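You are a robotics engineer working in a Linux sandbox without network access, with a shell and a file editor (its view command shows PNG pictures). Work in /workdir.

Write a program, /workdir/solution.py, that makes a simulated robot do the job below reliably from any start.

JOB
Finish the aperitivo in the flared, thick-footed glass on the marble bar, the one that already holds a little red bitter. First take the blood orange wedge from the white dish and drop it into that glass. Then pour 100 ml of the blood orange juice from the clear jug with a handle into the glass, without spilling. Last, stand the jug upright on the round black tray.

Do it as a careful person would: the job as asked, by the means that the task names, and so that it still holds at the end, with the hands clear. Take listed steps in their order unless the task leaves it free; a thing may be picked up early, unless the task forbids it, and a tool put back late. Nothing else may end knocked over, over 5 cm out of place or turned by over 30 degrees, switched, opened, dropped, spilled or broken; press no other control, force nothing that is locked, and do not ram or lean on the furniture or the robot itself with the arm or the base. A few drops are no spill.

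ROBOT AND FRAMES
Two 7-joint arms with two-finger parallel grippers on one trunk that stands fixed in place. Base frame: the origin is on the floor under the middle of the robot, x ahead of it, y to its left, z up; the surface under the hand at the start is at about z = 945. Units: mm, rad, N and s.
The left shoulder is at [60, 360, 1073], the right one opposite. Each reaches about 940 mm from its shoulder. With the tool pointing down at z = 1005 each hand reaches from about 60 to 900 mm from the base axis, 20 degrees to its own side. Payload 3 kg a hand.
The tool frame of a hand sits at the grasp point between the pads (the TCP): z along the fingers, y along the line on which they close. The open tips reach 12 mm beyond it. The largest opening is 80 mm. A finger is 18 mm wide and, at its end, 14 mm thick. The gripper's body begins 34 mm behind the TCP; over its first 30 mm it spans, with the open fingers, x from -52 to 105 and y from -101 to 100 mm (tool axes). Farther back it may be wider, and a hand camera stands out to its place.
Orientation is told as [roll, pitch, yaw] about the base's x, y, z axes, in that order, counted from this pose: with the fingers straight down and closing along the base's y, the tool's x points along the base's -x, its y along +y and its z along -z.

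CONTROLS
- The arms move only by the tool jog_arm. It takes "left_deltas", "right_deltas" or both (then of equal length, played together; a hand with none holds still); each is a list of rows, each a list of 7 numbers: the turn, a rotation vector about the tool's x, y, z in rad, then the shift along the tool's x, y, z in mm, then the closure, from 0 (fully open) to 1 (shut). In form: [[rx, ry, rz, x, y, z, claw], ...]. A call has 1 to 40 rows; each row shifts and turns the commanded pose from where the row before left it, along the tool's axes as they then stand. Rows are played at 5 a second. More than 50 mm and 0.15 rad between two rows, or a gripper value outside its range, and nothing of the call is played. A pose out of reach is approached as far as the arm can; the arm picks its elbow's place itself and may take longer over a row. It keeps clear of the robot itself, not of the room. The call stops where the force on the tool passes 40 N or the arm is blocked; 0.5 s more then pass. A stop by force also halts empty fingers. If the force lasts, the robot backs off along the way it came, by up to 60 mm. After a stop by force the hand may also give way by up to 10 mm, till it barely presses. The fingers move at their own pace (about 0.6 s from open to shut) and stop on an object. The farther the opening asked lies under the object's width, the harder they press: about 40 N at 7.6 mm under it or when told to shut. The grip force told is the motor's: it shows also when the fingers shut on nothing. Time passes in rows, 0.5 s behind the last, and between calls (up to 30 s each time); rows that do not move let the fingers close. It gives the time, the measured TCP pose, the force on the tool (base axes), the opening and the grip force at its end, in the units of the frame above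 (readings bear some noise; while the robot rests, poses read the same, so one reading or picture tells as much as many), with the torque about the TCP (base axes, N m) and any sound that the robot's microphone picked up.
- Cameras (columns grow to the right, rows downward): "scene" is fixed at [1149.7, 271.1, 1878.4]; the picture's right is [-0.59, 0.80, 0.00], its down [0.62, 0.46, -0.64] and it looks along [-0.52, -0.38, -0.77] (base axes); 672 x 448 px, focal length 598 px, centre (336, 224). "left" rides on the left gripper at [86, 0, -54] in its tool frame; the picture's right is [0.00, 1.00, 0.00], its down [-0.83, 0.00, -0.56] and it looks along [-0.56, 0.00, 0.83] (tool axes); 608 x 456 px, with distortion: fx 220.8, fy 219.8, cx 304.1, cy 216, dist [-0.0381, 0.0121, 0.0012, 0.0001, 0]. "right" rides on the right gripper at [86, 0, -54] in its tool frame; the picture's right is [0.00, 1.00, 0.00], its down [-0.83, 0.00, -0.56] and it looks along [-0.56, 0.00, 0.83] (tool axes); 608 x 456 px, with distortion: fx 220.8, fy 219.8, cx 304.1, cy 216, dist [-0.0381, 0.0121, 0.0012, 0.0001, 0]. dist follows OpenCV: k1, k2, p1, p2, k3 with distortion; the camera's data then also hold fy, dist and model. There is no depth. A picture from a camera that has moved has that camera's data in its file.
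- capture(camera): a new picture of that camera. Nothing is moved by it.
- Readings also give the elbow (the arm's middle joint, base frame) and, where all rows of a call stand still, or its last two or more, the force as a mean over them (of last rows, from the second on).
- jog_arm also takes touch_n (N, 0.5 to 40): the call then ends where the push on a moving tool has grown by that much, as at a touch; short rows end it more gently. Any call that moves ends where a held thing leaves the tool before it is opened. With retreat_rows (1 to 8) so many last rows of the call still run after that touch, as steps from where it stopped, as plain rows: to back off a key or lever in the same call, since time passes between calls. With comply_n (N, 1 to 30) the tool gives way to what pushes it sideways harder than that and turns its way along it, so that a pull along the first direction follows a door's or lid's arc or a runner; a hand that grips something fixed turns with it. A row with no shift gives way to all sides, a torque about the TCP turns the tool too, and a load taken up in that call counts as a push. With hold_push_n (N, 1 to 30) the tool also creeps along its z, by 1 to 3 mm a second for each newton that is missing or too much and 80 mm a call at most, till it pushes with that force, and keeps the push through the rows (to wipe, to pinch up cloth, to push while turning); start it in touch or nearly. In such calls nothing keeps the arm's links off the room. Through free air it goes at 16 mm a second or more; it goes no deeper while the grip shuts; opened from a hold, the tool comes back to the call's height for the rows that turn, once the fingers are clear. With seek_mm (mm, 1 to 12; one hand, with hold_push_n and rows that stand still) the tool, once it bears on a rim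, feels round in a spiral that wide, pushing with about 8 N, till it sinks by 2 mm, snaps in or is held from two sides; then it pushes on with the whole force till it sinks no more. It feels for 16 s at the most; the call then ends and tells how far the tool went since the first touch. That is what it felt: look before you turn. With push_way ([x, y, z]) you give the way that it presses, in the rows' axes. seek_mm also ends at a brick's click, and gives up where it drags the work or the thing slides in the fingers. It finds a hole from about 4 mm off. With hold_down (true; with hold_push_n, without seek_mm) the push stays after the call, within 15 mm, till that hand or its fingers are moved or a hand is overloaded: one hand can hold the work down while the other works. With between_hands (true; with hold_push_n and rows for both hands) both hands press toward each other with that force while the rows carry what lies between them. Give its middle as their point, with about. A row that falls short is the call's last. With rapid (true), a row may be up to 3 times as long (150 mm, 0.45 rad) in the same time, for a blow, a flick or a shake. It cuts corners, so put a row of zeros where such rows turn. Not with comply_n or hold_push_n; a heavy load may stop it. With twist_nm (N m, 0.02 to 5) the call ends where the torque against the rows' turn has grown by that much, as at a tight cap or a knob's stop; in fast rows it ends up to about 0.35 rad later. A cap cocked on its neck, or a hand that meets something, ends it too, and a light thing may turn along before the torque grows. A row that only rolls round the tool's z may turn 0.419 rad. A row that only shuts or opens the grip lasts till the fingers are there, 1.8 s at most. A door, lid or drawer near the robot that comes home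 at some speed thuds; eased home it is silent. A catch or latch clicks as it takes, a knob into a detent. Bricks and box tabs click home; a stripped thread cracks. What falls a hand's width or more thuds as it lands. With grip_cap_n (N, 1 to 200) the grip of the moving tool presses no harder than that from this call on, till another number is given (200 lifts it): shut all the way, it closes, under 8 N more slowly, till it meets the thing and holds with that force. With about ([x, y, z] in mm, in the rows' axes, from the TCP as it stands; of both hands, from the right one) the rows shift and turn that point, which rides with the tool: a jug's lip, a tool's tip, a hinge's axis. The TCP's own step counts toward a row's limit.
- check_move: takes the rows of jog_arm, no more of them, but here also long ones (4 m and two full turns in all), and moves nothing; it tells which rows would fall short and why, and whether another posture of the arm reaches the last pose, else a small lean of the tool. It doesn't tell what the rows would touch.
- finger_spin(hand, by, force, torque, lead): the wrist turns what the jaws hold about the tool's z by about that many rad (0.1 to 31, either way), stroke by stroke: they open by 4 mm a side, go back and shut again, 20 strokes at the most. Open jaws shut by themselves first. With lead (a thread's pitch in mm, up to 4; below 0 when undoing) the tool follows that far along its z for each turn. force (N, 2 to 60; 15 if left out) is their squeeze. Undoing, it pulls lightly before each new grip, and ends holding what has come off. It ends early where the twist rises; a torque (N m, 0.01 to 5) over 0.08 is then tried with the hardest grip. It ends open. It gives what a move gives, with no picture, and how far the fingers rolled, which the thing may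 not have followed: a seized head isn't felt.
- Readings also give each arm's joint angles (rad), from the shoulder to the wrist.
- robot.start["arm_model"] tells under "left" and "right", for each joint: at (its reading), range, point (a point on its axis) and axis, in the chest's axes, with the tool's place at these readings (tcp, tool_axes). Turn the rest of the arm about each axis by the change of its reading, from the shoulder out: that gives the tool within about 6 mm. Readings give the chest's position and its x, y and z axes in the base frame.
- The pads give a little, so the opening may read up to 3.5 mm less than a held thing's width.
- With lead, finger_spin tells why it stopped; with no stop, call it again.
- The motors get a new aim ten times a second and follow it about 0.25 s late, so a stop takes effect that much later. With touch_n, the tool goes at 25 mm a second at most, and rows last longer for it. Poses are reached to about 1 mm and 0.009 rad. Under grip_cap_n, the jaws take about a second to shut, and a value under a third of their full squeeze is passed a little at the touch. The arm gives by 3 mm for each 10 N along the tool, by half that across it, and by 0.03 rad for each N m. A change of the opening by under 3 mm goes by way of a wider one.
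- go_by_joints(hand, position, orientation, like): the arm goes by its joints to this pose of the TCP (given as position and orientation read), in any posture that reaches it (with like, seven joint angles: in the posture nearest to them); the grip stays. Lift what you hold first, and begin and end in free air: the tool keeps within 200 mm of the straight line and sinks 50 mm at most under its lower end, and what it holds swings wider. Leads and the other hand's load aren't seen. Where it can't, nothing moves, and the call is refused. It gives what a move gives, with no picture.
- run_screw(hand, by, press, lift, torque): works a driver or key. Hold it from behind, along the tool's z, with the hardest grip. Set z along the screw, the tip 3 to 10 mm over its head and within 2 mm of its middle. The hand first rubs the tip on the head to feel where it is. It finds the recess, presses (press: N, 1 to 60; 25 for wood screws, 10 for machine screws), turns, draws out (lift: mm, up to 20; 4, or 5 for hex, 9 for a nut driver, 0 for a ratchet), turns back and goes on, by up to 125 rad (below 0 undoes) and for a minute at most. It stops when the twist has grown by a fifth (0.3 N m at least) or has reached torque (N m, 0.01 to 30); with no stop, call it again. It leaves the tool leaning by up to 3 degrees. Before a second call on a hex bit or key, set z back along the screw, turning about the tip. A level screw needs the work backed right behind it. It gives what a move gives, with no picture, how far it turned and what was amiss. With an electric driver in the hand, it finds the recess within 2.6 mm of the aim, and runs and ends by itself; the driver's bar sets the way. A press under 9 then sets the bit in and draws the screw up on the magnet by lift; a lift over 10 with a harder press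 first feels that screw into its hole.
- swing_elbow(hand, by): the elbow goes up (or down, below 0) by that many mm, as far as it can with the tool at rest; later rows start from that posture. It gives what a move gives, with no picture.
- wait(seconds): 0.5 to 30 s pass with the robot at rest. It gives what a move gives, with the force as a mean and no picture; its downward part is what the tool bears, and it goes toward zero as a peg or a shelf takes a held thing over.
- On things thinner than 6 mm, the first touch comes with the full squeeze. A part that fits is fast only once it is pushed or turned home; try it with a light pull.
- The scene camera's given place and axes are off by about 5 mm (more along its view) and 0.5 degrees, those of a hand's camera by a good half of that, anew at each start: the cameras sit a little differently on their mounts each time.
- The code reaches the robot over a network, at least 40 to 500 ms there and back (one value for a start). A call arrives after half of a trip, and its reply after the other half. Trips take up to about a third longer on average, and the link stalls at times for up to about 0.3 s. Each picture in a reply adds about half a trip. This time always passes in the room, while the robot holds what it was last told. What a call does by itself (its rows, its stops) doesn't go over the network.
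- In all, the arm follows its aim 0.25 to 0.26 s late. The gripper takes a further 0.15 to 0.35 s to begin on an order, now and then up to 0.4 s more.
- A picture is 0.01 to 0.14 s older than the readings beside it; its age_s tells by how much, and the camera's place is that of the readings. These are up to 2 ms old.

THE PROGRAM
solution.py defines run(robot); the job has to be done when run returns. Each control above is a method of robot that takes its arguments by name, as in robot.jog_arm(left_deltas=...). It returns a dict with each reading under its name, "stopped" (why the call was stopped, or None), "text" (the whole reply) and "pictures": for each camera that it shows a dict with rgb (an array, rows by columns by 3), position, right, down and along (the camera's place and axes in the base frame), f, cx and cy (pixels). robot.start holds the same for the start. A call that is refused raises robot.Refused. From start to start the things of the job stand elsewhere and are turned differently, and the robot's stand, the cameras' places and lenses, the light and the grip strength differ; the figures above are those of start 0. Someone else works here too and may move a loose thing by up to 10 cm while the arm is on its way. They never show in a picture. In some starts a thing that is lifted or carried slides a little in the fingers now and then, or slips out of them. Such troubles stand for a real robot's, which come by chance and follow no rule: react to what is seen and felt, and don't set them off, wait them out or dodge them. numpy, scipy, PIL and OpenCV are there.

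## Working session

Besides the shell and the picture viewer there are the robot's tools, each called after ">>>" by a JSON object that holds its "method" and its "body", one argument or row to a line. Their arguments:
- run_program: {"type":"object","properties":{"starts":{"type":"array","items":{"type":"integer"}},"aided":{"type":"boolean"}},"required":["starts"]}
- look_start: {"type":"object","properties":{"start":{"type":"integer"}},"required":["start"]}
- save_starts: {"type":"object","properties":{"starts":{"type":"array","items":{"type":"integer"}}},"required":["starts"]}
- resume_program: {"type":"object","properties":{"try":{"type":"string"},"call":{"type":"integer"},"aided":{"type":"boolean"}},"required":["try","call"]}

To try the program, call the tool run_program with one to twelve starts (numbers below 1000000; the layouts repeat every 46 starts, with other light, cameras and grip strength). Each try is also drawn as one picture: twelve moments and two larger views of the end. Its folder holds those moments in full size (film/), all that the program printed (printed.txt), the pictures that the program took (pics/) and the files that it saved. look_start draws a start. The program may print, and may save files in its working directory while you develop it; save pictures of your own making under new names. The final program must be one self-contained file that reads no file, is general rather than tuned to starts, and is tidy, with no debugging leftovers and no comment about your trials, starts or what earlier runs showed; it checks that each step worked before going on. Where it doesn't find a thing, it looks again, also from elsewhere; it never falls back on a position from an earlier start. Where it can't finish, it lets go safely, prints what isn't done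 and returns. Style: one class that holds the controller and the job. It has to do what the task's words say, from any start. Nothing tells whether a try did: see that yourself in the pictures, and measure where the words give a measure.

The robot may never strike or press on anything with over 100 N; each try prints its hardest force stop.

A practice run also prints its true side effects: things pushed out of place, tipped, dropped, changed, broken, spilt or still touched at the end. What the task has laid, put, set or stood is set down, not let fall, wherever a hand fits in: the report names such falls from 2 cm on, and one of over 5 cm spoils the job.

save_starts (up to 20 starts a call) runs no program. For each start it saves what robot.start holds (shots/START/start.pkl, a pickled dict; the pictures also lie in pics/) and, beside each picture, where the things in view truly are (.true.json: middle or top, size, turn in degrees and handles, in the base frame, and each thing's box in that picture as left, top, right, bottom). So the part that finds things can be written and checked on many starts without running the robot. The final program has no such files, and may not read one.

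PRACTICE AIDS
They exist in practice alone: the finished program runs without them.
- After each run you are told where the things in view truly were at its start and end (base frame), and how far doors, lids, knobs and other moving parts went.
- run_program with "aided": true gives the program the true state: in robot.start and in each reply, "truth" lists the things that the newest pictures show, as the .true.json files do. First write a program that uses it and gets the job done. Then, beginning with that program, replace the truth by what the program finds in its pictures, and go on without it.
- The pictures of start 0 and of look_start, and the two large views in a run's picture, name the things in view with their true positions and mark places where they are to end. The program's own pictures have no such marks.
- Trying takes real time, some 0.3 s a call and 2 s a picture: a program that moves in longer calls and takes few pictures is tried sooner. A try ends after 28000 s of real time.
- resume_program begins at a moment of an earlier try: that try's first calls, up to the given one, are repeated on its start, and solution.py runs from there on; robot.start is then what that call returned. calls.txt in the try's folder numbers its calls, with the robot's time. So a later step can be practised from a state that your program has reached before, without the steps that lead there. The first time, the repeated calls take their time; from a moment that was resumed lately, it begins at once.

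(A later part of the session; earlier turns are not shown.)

View /workdir/dev/a.png

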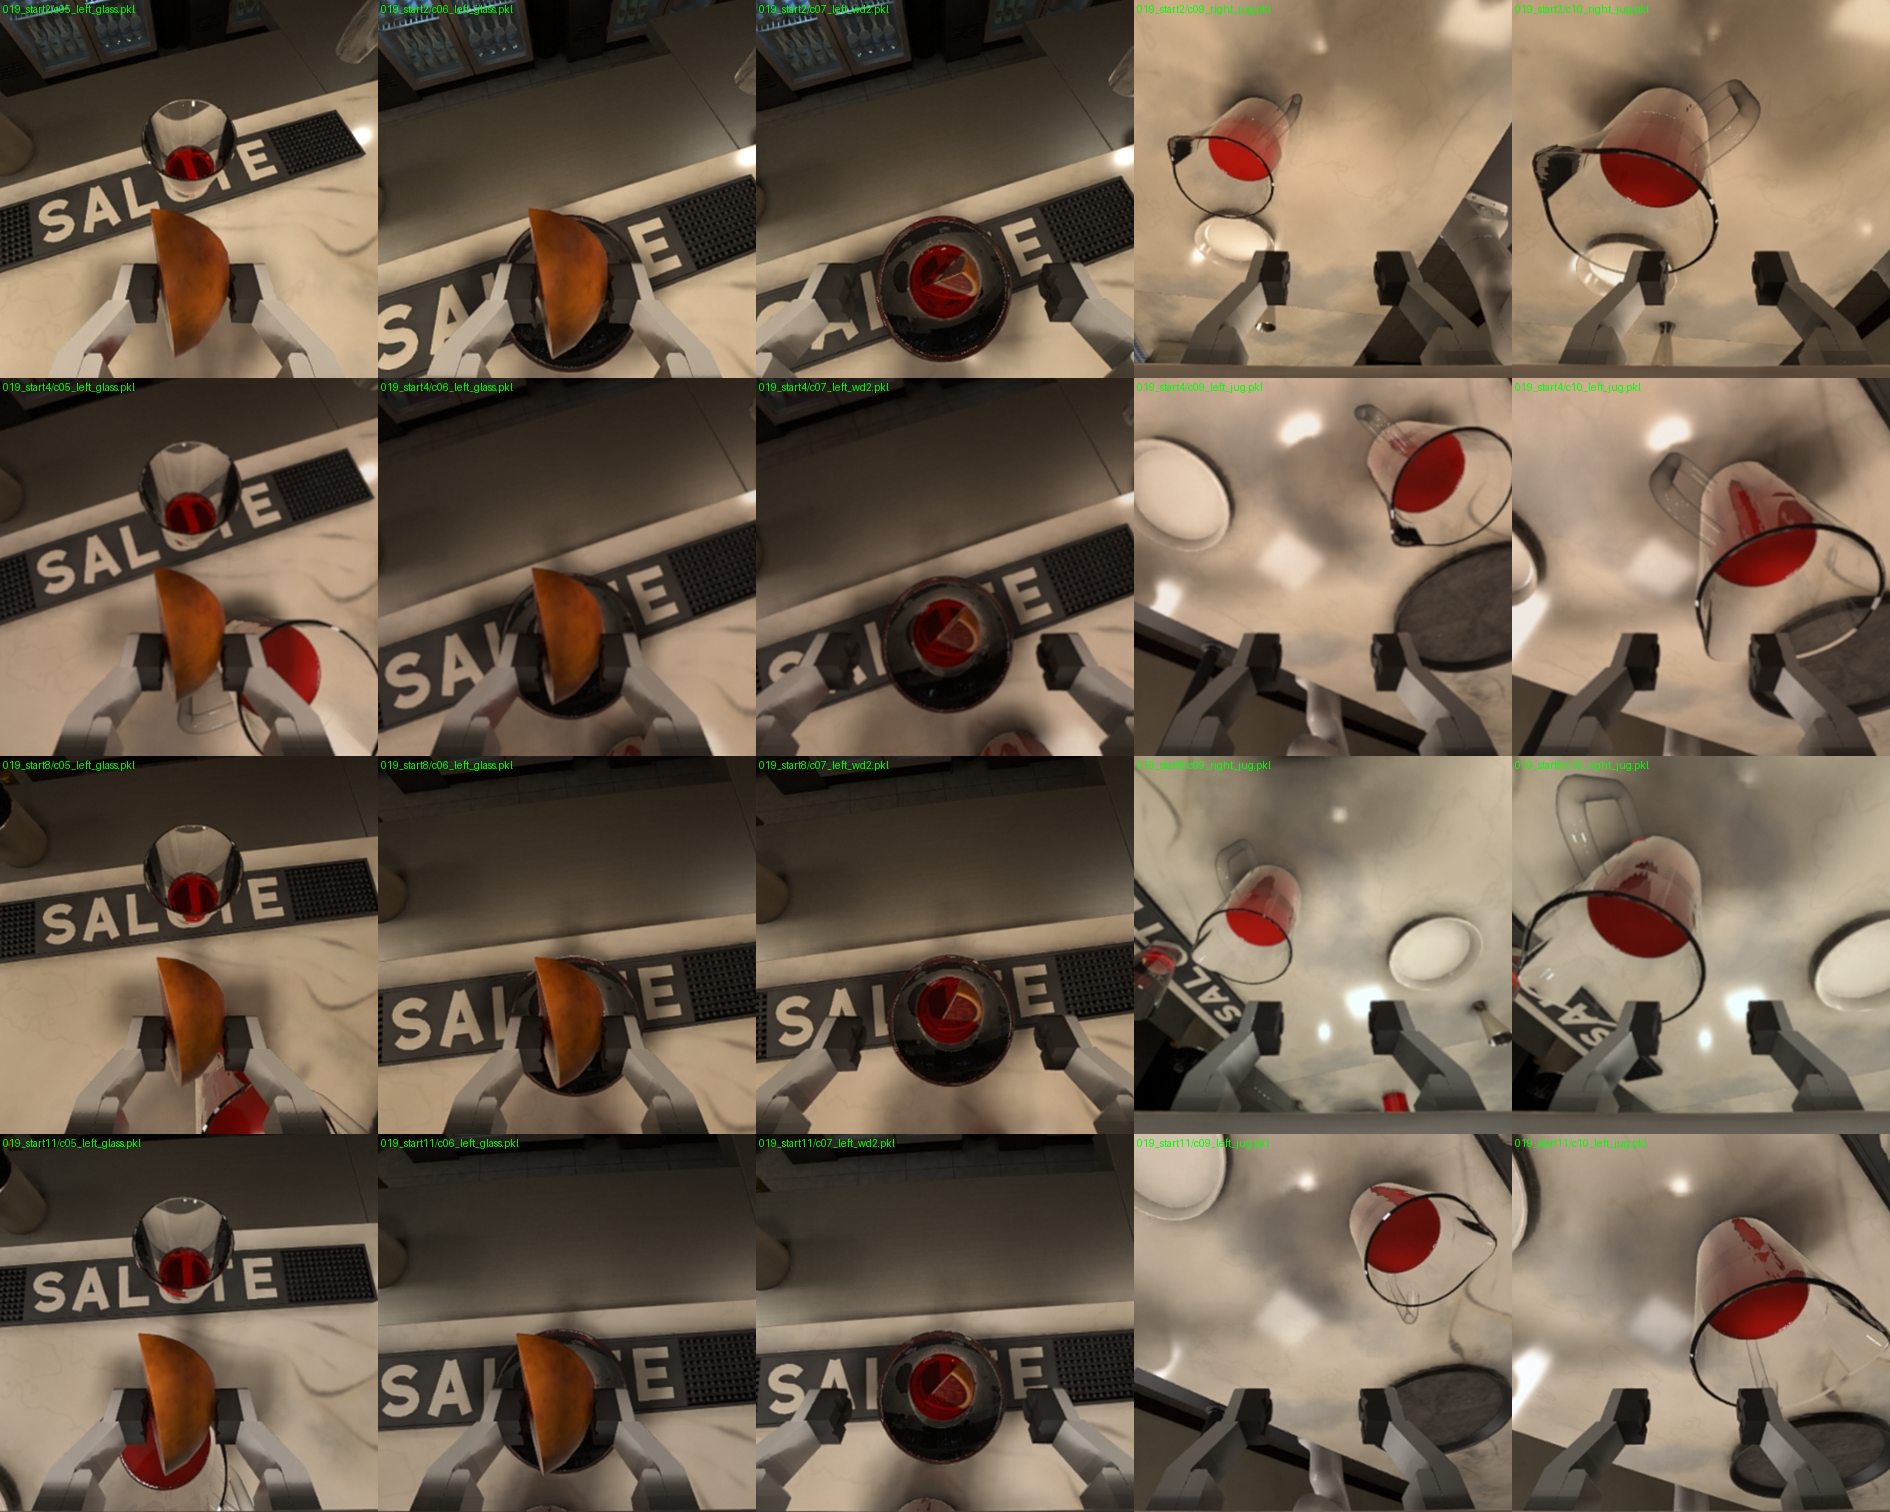

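```bash
cd /workdir; ls; ls src dev; wc -l src/* dev/stub.py; cat src/p0_head.py
```

```text
__pycache__
dev
pics
runs
shots
solution.py
src
start0
dev:
a.png
b.png
b.sh
c.png
crop.py
e1.py
e10.py
e11.py
e12.py
e13.py
e2.py
e3.py
e4.py
e5.py
e6.py
e7.py
e8.py
e9.py
geo1.py
k1.py
k2.py
k3.py
k4.py
k5.py
kin.py
kin2.py
lib.py
m0.png
m1.png
m2.png
m3.png
mont.py
mp.py
mq.py
o0.txt
o1.txt
r.sh
reachB.py
res.py
stub.py
t2.py
t3.py
t4.py
t5.py
t6.py
t_plan.py
tr.py

src:
p0_head.py
p1_arm.py
p2_plan.py
p4_job.py
  109 src/p0_head.py
  168 src/p1_arm.py
  243 src/p2_plan.py
  205 src/p4_job.py
   51 dev/stub.py
  776 total
"""Finishes the aperitivo: wedge into the glass, 100 ml of juice on top, jug onto the tray.

Lengths are in mm, angles in rad, forces in N. A pose is a 4 x 4 matrix in the base frame.
"""
import itertools
import warnings

import cv2
import numpy as np
from scipy import ndimage
from scipy.optimize import brentq, least_squares
from scipy.spatial.transform import Rotation

DEG = np.pi / 180
HANDS = ("right", "left")
BAR = 945.0
TOOL_DOWN = np.diag([-1.0, 1.0, -1.0])

# The jug's frame stands on the middle of its base; the handle is on its -x side.
JUG_RADIUS, JUG_HEIGHT = 46.0, 150.0
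TOP_BAR, HANDLE_OUT = 123.0, 89.0
HOOK_OUT, HOOK_SKEW = 60.0, 20 * DEG
GLASS_RADIUS, GLASS_RIM = 44.0, BAR + 127
DISH_RADIUS, DISH_FLOOR, DISH_RIM = 80.0, BAR + 5, BAR + 24
TRAY_RADIUS, TRAY_FLOOR, TRAY_RIM = 175.0, BAR + 7, BAR + 24
DOSE = 1.0

# Balls (x, y, z, radius) that cover the hand in the tool frame, the right forearm in the wrist's, and the jug.
TOOL_BALLS = np.array([[0, 0, -8, 14], [0, 70, -62, 31], [0, -70, -62, 31], [0, 0, -66, 34], [86, 0, -56, 24],
                       [-34, 0, -52, 20], [0, 0, -140, 52], [0, 0, -205, 56], [0, 0, -265, 52]], float)
ARM_BALLS = np.array([[0, 0, 0, 64], [0, 80, 0, 60], [0, 88, -60, 44], [0, 80, -120, 44], [0, 45, -180, 58],
                      [0, 0, -230, 66], [0, 0, -300, 70]], float)
JUG_BALLS = np.array([[27, 0, 12, 20], [-27, 0, 12, 20], [0, 27, 12, 20], [0, -27, 12, 20],
                      [0, 0, 50, 46], [0, 0, 80, 46], [0, 0, 110, 46]], float)
WEDGE_BALLS = np.array([[20, 0, 0, 18], [-20, 0, 0, 18]], float)
CAMERA, CAMERA_LEAN = np.array([86.0, 0, -54]), 34 * DEG


class Trouble(Exception):
    """A step has not worked."""


def shift(x=0.0, y=0.0, z=0.0):
    pose = np.eye(4)
    pose[:3, 3] = x, y, z
    return pose


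def turn(axis, angle):
    """Turns about the axis numbered 0, 1 or 2, for one angle or an array of them."""
    angle = np.asarray(angle, float)
    pose = np.tile(np.eye(4), angle.shape + (1, 1))
    i, j = (axis + 1) % 3, (axis + 2) % 3
    pose[..., i, i] = pose[..., j, j] = np.cos(angle)
    pose[..., j, i] = np.sin(angle)
    pose[..., i, j] = -np.sin(angle)
    return pose


def pointing(place, heading, pitch):
    """A tool pose with the fingers pitched below the heading and the camera on top."""
    return shift(*place) @ turn(2, heading) @ turn(1, np.pi / 2 + pitch) @ turn(2, np.pi)


def carry(pose, points):
    return np.asarray(points, float) @ pose[..., :3, :3].swapaxes(-1, -2) + pose[..., None, :3, 3]


def gap(a, b):
    """The shift and the rotation vector from pose a to pose b, in base axes."""
    spin = Rotation.from_matrix(b[..., :3, :3] @ a[..., :3, :3].swapaxes(-1, -2)).as_rotvec()
    return b[..., :3, 3] - a[..., :3, 3], spin


def in_steps(poses, mm, rad):
    """The straight ways from pose to pose, cut into even steps."""
    steps = []
    for a, b in zip(poses, poses[1:]):
        way, spin = gap(a, b)
        count = max(1, int(np.ceil(max(np.linalg.norm(way) / mm, np.linalg.norm(spin) / rad))))
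        parts = np.arange(1, count + 1)[:, None] / count
        block = np.tile(a, (count, 1, 1))
        block[:, :3, :3] = Rotation.from_rotvec(spin * parts).as_matrix() @ a[:3, :3]
        block[:, :3, 3] += way * parts
        steps.extend(block)
    return steps


def bearing(vector):
    return np.arctan2(vector[1], vector[0])


def wrapped(angle):
    return (angle + np.pi) % (2 * np.pi) - np.pi


class Aperitivo:
    def __init__(self, robot):
        self.robot = robot
        self.state = robot.start
        self.aim = {hand: self.measured(hand) for hand in HANDS}
        self.claw = {hand: 0.0 for hand in HANDS}
        self.limits = np.array(robot.start["arm_model"]["right"]["range"], float).T
        self.shoulder = {hand: np.add(robot.start["arm_model"][hand]["point"][0], robot.start["chest position"])
                         for hand in HANDS}
        self.jug = self.glass = self.tray = self.dish = self.wedge = None
        self.holder = self.hold = None
        self.poured = 0.0
```

```bash
cd /workdir; cat src/p1_arm.py
```

```text
    # ------------------------------------------------------------------ the arm's geometry

    @staticmethod
    def mirror(hand):
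        return np.array([1, 1, 1, 1, 1, 1, 1] if hand == "right" else [-1, 1, -1, 1, -1, 1, -1])

    def links(self, hand, joints):
        """The frames of the seven joints and of the tool, for an array of postures."""
        joints = joints * self.mirror(hand)
        offsets = [self.shoulder[hand], (0, 0, 0), (0, 0, 0), (82.5, 0, 316), (-82.5, 0, 384), (0, 0, 0), (-88, 0, 207)]
        frames, frame = [], np.eye(4)
        for k, offset in enumerate(offsets):
            frame = frame @ shift(*offset) @ turn(1 if k % 2 else 2, joints[:, k])
            frames.append(frame)
        return np.stack(frames, 1)

    def postures(self, hand, pose, count=90):
        """Postures that reach a pose, solved in closed form for a sweep of the last joint."""
        low, high = self.limits
        q7 = np.linspace(low[6], high[6], count) * self.mirror(hand)[6]
        wrist = (pose @ turn(2, -q7))[:, :3, :3]
        reach = pose[:3, 3] - self.shoulder[hand] - wrist @ [-88, 0, 207]
        upper, fore = np.hypot(82.5, 316), np.hypot(82.5, 384)
        found = []
        with np.errstate(invalid="ignore"):
            q4 = np.arccos(((reach ** 2).sum(1) - upper ** 2 - fore ** 2) / (2 * upper * fore))
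            q4 += np.arctan2(82.5, 316) + np.arctan2(82.5, 384)
            w = turn(1, -q4)[:, :3, :3] @ [82.5, 0, 316] + [-82.5, 0, 384]
            u = np.einsum("nji,nj->ni", wrist, reach)
            roll = np.arcsin(-u[:, 1] / w[:, 0])
            for q5 in (roll, wrapped(np.pi - roll)):
                q6 = wrapped(np.arctan2(w[:, 0] * np.cos(q5), w[:, 2]) - np.arctan2(u[:, 0], u[:, 2]) - 1.3) + 1.3
                arm = wrist @ (turn(1, -q6) @ turn(2, -q5) @ turn(1, -q4))[:, :3, :3]
                for way in (1, -1):
                    q1 = np.arctan2(way * arm[:, 1, 2], way * arm[:, 0, 2])
                    q3 = np.arctan2(way * arm[:, 2, 1], -way * arm[:, 2, 0])
                    found.append(np.c_[q1, way * np.arccos(arm[:, 2, 2]), q3, q4, q5, q6, q7] * self.mirror(hand))
            found = np.vstack(found)
            return found[((found > low) & (found < high)).all(1) & (np.abs(found[:, 0]) < 1.7)]

    def obstacles(self, *leave_out):
        """What stands on the bar, as upright rings (x, y, inner radius, outer radius, top)."""
        rings = {}
        if self.jug is not None:
            rings["jug"] = (*self.jug[:2, 3], 0, JUG_RADIUS + 5, BAR + JUG_HEIGHT)
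        if self.glass is not None:
            rings["glass"] = (*self.glass[:2], 0, GLASS_RADIUS, GLASS_RIM)
        if self.tray is not None:
            rings["tray"] = (*self.tray[:2], TRAY_RADIUS - 12, TRAY_RADIUS, TRAY_RIM)
        if self.dish is not None:
            rings["dish"] = (*self.dish[:2], 0, DISH_RADIUS + 10, DISH_RIM)
            rings["bar tools"] = (self.dish[0], self.dish[1] + 450, 0, 300, BAR + 110)
            rings["bottles"] = (self.dish[0] + 100, self.dish[1] + 700, 0, 350, BAR + 350)
        return np.array([ring for name, ring in rings.items() if name not in leave_out]).reshape(-1, 5)

    def bulk(self, hand, joints, load=None):
        """Centres and radii of balls round the hand, what it holds, the forearm and, last, the elbow."""
        frames = self.links(hand, joints)
        balls = TOOL_BALLS if load is None else np.vstack([TOOL_BALLS, load])
        forearm = carry(frames[:, 4], ARM_BALLS[:, :3] * self.mirror(hand)[1:4])
        centres = np.concatenate([carry(frames[:, 6], balls[:, :3]), forearm, frames[:, 3:4, :3, 3]], 1)
        return centres, np.r_[balls[:, 3], ARM_BALLS[:, 3], 100]

    def ease(self, hand, joints, rings, load=None):
        """Rates postures by the room left to joint limits, the bar, the trunk and the things; above 0 is possible."""
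        centres, radii = self.bulk(hand, joints, load)
        elbow = centres[:, -1]
        room = centres[..., 2] - BAR - radii
        room[:, 0] = np.inf
        for x, y, inner, outer, top in rings:
            out = np.hypot(centres[..., 0] - x, centres[..., 1] - y)
            beside = np.maximum(np.maximum(out - outer, inner - out), 0)
            room = np.minimum(room, np.hypot(beside, np.maximum(centres[..., 2] - top, 0)) - radii)
        inward = (elbow[:, 1] - self.shoulder[hand][1]) * -np.sign(self.shoulder[hand][1])
        trunk = (centres[..., 0] - radii)[:, :-6].min(1) - 130
        low, high = self.limits
        # Turned far inward, the first link bulges toward the bar's edge.
        column = 2 * (1.3 - joints[:, 0])
        return np.minimum.reduce([(joints - low).min(1), (high - joints).min(1), joints[:, 3] - 0.5, room.min(1) / 25,
                                  column, trunk / 100, (300 - inward) / 150, (elbow[:, 2] - 1080) / 150])

    def rehearse(self, hand, joints, poses, rings, load=None):
        """Follows poses from each posture with the least joint motion, as the arm does.

        Returns the postures at the end and the worst rating on the way."""
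        joints = np.array(joints, float).reshape(-1, 7)
        rating = np.ones(len(joints))
        for pose in in_steps(poses, 30, 0.1):
            alive = rating > 0
            if not alive.any():
                break
            now = joints[alive]
            for _ in range(2):
                frames = self.links(hand, now)
                axes = np.stack([frames[:, k, :3, 1 if k % 2 else 2] for k in range(7)], 1) * self.mirror(hand)[:, None]
                jacobian = np.concatenate([np.cross(axes, frames[:, 6:, :3, 3] - frames[:, :, :3, 3]) / 300, axes], 2)
                way, spin = gap(frames[:, 6], pose)
                miss = np.c_[way / 300, spin]
                square = jacobian.swapaxes(1, 2) @ jacobian + 1e-4 * np.eye(6)
                now = now + (jacobian @ np.linalg.solve(square, miss[..., None]))[..., 0]
            smooth = (0.4 - np.abs(now - joints[alive]).max(1)) * 3
            rating[alive] = np.minimum.reduce([rating[alive], smooth, self.ease(hand, now, rings, load),
                                               1 - np.abs(miss).max(1) / 0.03])
            joints[alive] = now
        return joints, rating

    # ------------------------------------------------------------------ motion

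    def measured(self, hand):
        pose = shift(*self.state[hand + "_position"])
        pose[:3, :3] = Rotation.from_euler("xyz", self.state[hand + "_orientation"]).as_matrix() @ TOOL_DOWN
        return pose

    def joints(self, hand):
        return np.array(self.state[hand + "_joint angles"], float)

    def opening(self, hand):
        return self.state[hand + "_opening"]

    def jog(self, hand, poses, mm=40.0, rad=0.12, **options):
        """Moves through the poses; returns why the arm stopped early, or None."""
        steps = [self.aim[hand]] + in_steps([self.aim[hand], *poses], mm, rad)
        rows = []
        for a, b in zip(steps, steps[1:]):
            way, spin = gap(a, b)
            rows.append([*(spin @ a[:3, :3]).tolist(), *(way @ a[:3, :3]).tolist(), self.claw[hand]])
        for first in range(0, len(rows), 40):
            self.state = self.robot.jog_arm(**{hand + "_deltas": rows[first:first + 40]}, **options)
            self.aim[hand] = steps[min(first + 40, len(rows))]
            way, spin = gap(self.aim[hand], self.measured(hand))
            if self.state["stopped"] or np.linalg.norm(way) > 10 or np.linalg.norm(spin) > 0.06:
                self.aim[hand] = self.measured(hand)
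                return self.state["stopped"] or "the arm fell short"
        return None

    def move(self, hand, poses, mm=40.0, rad=0.12, **options):
        stop = self.jog(hand, poses, mm, rad, **options)
        if stop:
            raise Trouble(stop)

    def settle(self, hand):
        """Takes out what the free tool is off its aim."""
        goal, self.aim[hand] = self.aim[hand], self.measured(hand)
        self.move(hand, [goal])

    def grip(self, hand, opening, force=200):
        self.claw[hand] = 1 - opening / 80
        return self.jog(hand, [self.aim[hand]] * 3, grip_cap_n=force)

    def travel(self, hand, pose, posture):
        """Goes through free air to a pose, in the posture given."""
        with warnings.catch_warnings():
            warnings.simplefilter("ignore")
            angles = Rotation.from_matrix(pose[:3, :3] @ TOOL_DOWN).as_euler("xyz")
        try:
            self.state = self.robot.go_by_joints(hand=hand, position=pose[:3, 3].tolist(), orientation=angles.tolist(),
                                                 like=posture.tolist())
        except self.robot.Refused as refusal:
            raise Trouble(str(refusal)) from None
        self.aim[hand] = self.measured(hand)
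        if self.state["stopped"]:
            raise Trouble(self.state["stopped"])

    def weigh(self, hand, seconds):
        """The weight that the hand bears."""
        self.state = self.robot.wait(seconds=seconds)
        return -self.state[hand + "_mean force"][2]
```

```bash
cd /workdir; cat src/p2_plan.py
```

```text
    # ------------------------------------------------------------------ planning

    def entries(self, hand, pose, rings, most=16):
        """A spread of roomy postures for a pose that the arm can swing into, with their ratings."""
        joints = self.postures(hand, pose)
        if not len(joints):
            return joints, np.zeros(0)
        rating = self.ease(hand, joints, rings)
        order = [k for k in np.argsort(-rating) if rating[k] > 0.1]
        chosen = []
        for k in order:
            if len(chosen) < most and all(np.abs(joints[k] - joints[j]).max() > 0.15 for j in chosen):
                chosen.append(k)
        joints, rating = joints[chosen], rating[chosen]
        for part in np.linspace(0.15, 0.9, 6):
            midway = self.joints(hand) * (1 - part) + joints * part
            rating = np.minimum(rating, self.ease(hand, midway, rings) + 0.2)
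        return joints, rating - 0.01 * np.abs(joints - self.joints(hand)).max(1, initial=0)

    @staticmethod
    def hook(side):
        """The tool's pose in the jug's frame: level, from one side, with the jaws above and below the top bar."""
        level = pointing((-HOOK_OUT, 0, TOP_BAR), -side * (np.pi / 2 - HOOK_SKEW), 0)
        return level @ turn(2, side * np.pi / 2)

    @staticmethod
    def way_in(held):
        """From high above to the hold on the handle; the finger goes through the middle of the loop."""
        before = held @ shift(6, 0, -55)
        return [shift(z=150) @ before, before, held @ shift(6), held]

    @staticmethod
    def way_up(jug):
        """Jug poses from standing to carried. It is carried tipped a little, which eases the grip."""
        pivot = shift(-HOOK_OUT, 0, TOP_BAR)
        return [jug, shift(z=45) @ jug, shift(z=90) @ jug @ pivot @ turn(1, 25 * DEG) @ np.linalg.inv(pivot)]

    def tipped(self, heading, tilt):
        """The jug's pose at a tilt, with the lip opposite the handle drawing in over the glass."""
        knots = np.array([25, 45, 55, 75]) * DEG
        back, up = np.interp(tilt, knots, [75, 5, -8, -4]), np.interp(tilt, knots, [60, 58, 48, 30])
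        return (shift(*self.glass[:2], GLASS_RIM + up) @ turn(2, heading) @ shift(-back) @ turn(1, tilt)
                @ shift(-JUG_RADIUS, 0, -JUG_HEIGHT))

    @staticmethod
    def jug_load(grip):
        return np.c_[carry(np.linalg.inv(grip), JUG_BALLS[:, :3]), JUG_BALLS[:, 3] - 10]

    def plan_pour(self, hand, joints, start, grip):
        """For each heading of the pour: (heading, postures beside the glass, ratings)."""
        rings, load = self.obstacles("jug"), self.jug_load(grip)
        side = -np.sign(grip[1, 2])
        plans = []
        for swing in (45, 60, 30, 75):
            heading = bearing(self.glass[:2] - self.shoulder[hand][:2]) + side * swing * DEG
            tilts = [self.tipped(heading, tilt * DEG) @ grip for tilt in (25, 45, 55, 72)]
            ready, rating = self.rehearse(hand, joints, [start, tilts[0]], rings, load)
            if rating.max() > 0:
                plans.append((heading, ready, np.minimum(rating, self.rehearse(hand, ready, tilts, rings, load)[1])))
        return plans

    def plan_landing(self, hand, joints, start, grip, places):
        """The best (rating, jug pose) for standing the jug at one of the places, and each posture's best rating."""
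        rings, load = self.obstacles("jug"), self.jug_load(grip)
        side = -np.sign(grip[1, 2])
        best, ratings = (0, None), np.zeros(len(joints))
        for place, handicap in places:
            for swing in (30, 0, 60, -30, 120, 150):
                jug = shift(*place) @ turn(2, bearing(place - self.shoulder[hand]) + side * swing * DEG)
                down = [pose @ grip for pose in self.way_up(jug)[::-1]]
                there, rating = self.rehearse(hand, joints, [start, *down[:2]], rings, load)
                if rating.max() > handicap:
                    out = self.rehearse(hand, there, [down[1], *self.way_in(down[2])[::-1]], rings)[1]
                    rating = np.minimum(rating, out) - handicap
                    ratings = np.maximum(ratings, rating)
                    if rating.max() > best[0]:
                        best = rating.max(), jug
                if ratings.min() > 0.45 or best[0] > 0.6:
                    return best, ratings
            if best[0] > 0.35:
                break
        return best, ratings

    def tray_places(self, hand):
        inward = self.shoulder[hand][:2] - self.tray[:2]
        inward /= np.linalg.norm(inward)
        return [(np.r_[self.tray[:2] + inward * off, TRAY_FLOOR], abs(off) / 1000) for off in (0, 35, -35, 70)]

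    def plan_hook(self, hand, side, jug, pour):
        """Rates taking the jug with this hand from this side for what is left to do: (rating, posture)."""
        grip = self.hook(side)
        way = self.way_in(jug @ grip)
        rings = self.obstacles("jug")
        entries, rating = self.entries(hand, way[0], self.obstacles())
        if not len(entries):
            return 0, None
        joints, reached = self.rehearse(hand, entries, way, rings)
        up = [pose @ grip for pose in self.way_up(jug)]
        joints, lifted = self.rehearse(hand, joints, up[:2], rings)
        joints, raised = self.rehearse(hand, joints, up[1:], rings, self.jug_load(grip))
        rating = np.minimum.reduce([rating, reached, lifted, raised])
        keep = rating > 0.1
        if not keep.any():
            return 0, None
        entries, joints, rating, start = entries[keep], joints[keep], rating[keep], up[-1]
        if pour:
            plans = self.plan_pour(hand, joints, start, grip)
            if not plans:
                return 0, None
            heading, joints, poured = max(plans, key=lambda plan: np.minimum(plan[2], rating).max())
            rating, start = np.minimum(rating, poured), self.tipped(heading, 25 * DEG) @ grip
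            if rating.max() <= 0:
                return 0, None
        landed = self.plan_landing(hand, joints, start, grip, self.tray_places(hand))[1]
        rating = np.minimum(rating, np.where(landed > 0.12, landed + 0.2, 0.12 if pour else 0))
        return rating.max(), entries[rating.argmax()]

    def way_round(self, hand, goal, azimuth, flip):
        """Tool poses that pinch the jug's rim from above and carry the jug, just clear of the bar, to a goal pose."""
        pinch = turn(2, azimuth) @ shift(JUG_RADIUS - 2, 0, JUG_HEIGHT - 11) @ turn(2, flip * np.pi / 2) @ turn(1, np.pi)
        raised = shift(z=12) @ self.jug
        jugs = [self.jug, raised, *in_steps([raised, shift(z=12) @ goal], 20, 0.2), goal]
        tools = [jug @ pinch for jug in jugs]
        return [self.aloft(hand, tools[0]), shift(z=45) @ tools[0], *tools,
                shift(z=45) @ tools[-1], self.aloft(hand, tools[-1])]

    def aloft(self, hand, pose, height=140):
        """A pose well above the one given, drawn in toward the shoulder where the reach is short."""
        inward = self.shoulder[hand][:2] - pose[:2, 3]
        far = np.linalg.norm(inward)
        return shift(*inward * max(0, far - 620) / far, height) @ pose

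    def way_is_free(self, goal):
        """Whether the jug and its handle pass the other things on the way to a goal pose."""
        jugs = np.array([self.jug, *in_steps([self.jug, goal], 20, 0.2)])
        spots = carry(jugs, [[0, 0, 0], [-HANDLE_OUT, 0, 0]])
        for x, y, _, outer, top in self.obstacles("jug"):
            room = np.hypot(spots[..., 0] - x, spots[..., 1] - y) - outer - [JUG_RADIUS, 6]
            room = room.min(1) if top > DISH_RIM else room[:, 0]
            if room.min() < min(15, room[0] - 1):
                return False
        return True

    def plan_shift(self, goal):
        """The best (rating, hand, posture, tool poses) for taking the jug to a goal pose by its rim."""
        best = (0, None, None, None)
        rings = self.obstacles("jug")
        for hand in HANDS:
            for azimuth in np.array([20, 80, -40, 140, -140]) * DEG:
                for flip in (1, -1):
                    way = self.way_round(hand, goal, azimuth, flip)
                    entries, rating = self.entries(hand, way[0], self.obstacles(), most=4)
                    if len(entries):
                        rating = np.minimum(rating, self.rehearse(hand, entries, way, rings)[1])
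                        if rating.max() > best[0]:
                            best = rating.max(), hand, entries[rating.argmax()], way
                    if best[0] > 0.5:
                        return best
        return best

    def plan_jug(self, pour):
        """Chooses how to take the jug, shifted first if it stands awkwardly.

        Returns (hand, side, posture, plan of the shift or None)."""
        best = (0, None)
        for hand in HANDS:
            for side in (1, -1):
                rating, posture = self.plan_hook(hand, side, self.jug, pour)
                if rating > best[0]:
                    best = rating, (hand, side, posture, None)
        here = self.jug[:2, 3]
        places = [here + (x, y) for x in (0, -70, 70, -140, 140) for y in (0, -60, 60, -120, 120)]
        places = sorted((p for p in places if 470 < p[0] < 720), key=lambda p: np.linalg.norm(p - here))
        for tried, place in enumerate(places):
            for hand, side, swing in itertools.product(HANDS, (1, -1), (10 * DEG, -20 * DEG, 35 * DEG)):
                if best[0] > 0.35 - 0.02 * tried:
                    break
                goal = shift(*place, BAR) @ turn(2, bearing(place - self.shoulder[hand][:2]) + side * swing)
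                if self.way_is_free(goal):
                    rating, posture = self.plan_hook(hand, side, goal, pour)
                    if 0.9 * rating > best[0] + 0.03:
                        shifting = self.plan_shift(goal)
                        if min(0.9 * rating, shifting[0]) > best[0]:
                            best = min(0.9 * rating, shifting[0]), (hand, side, posture, shifting)
        if best[1] is None:
            raise Trouble("no arm can take the jug where it stands")
        self.note("plan", round(best[0], 2), best[1][:2], best[1][3] and best[1][3][:2])
        return best[1]

    def way_over_glass(self, hand, pitch, swing):
        """Tool poses that bring the wedge, end on, just over the glass; from the first the camera sees past it."""
        heading = bearing(self.glass[:2] - self.shoulder[hand][:2]) + swing
        ahead = np.array([np.cos(heading), np.sin(heading)])
        over = pointing((*self.glass[:2] - 2 * ahead, GLASS_RIM + 22), heading, pitch)
        return [shift(*-125 * ahead, 60) @ over, shift(z=30) @ over, over]

    def plan_drop(self, hand, joints, start):
        """The best (ratings of the postures, tool poses) for carrying the wedge over the glass."""
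        best = np.zeros(len(joints)), None
        for pitch, swing in itertools.product((35, 45, 25), (0, 15, -15, 30, -30)):
            way = self.way_over_glass(hand, pitch * DEG, swing * DEG)
            rating = self.rehearse(hand, joints, [start, *way[:2]], self.obstacles(), WEDGE_BALLS)
            rating = np.minimum(rating[1], self.rehearse(hand, rating[0], way[1:], self.obstacles())[1])
            if rating.max() > best[0].max():
                best = rating, way
            if rating.max() > 0.4:
                break
        return best

    def plan_wedge(self):
        """Chooses (hand, posture, tool pose in the wedge's frame) for taking the wedge across its width."""
        best = (0, None)
        for hand, flip in itertools.product(HANDS[::-1], (0, np.pi)):
            grip = turn(2, flip) @ turn(1, np.pi)
            above = shift(z=100) @ self.wedge @ grip
            way = [self.aloft(hand, above, 100), above, self.wedge @ grip]
            entries, rating = self.entries(hand, way[0], self.obstacles(), most=8)
            if len(entries):
                joints, reached = self.rehearse(hand, entries, way + way[1::-1], self.obstacles("dish"))
                rating = np.minimum.reduce([rating, reached, self.plan_drop(hand, joints, way[0])[0]])
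                if rating.max() > best[0]:
                    best = rating.max(), (hand, entries[rating.argmax()], grip)
            if best[0] > 0.35:
                break
        if best[1] is None:
            raise Trouble("no arm can bring the wedge to the glass")
        self.note("wedge plan", round(best[0], 2), best[1][0])
        return best[1]

    def plan_view(self, hands, target, views, rings):
        """The best (hand, posture, tool pose) that aims a camera at a target.

        A view is (swing, elevation, distance), the swing counted from the line to the shoulder; early ones are preferred."""
        best = (0, None)
        for rank, ((swing, elevation, distance), hand) in enumerate(itertools.product(views, hands)):
            heading = bearing(target[:2] - self.shoulder[hand][:2]) + swing * DEG
            pose = pointing(target, heading, elevation * DEG) @ shift(z=-distance) @ turn(1, CAMERA_LEAN) @ shift(*-CAMERA)
            entries, rating = self.entries(hand, pose, rings, most=4)
            if len(entries) and min(rating.max(), 0.5) - 0.01 * rank > best[0]:
                best = min(rating.max(), 0.5) - 0.01 * rank, (hand, entries[rating.argmax()], pose)
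        if best[1] is None:
            raise Trouble("no camera can be brought there")
        return best[1]
```

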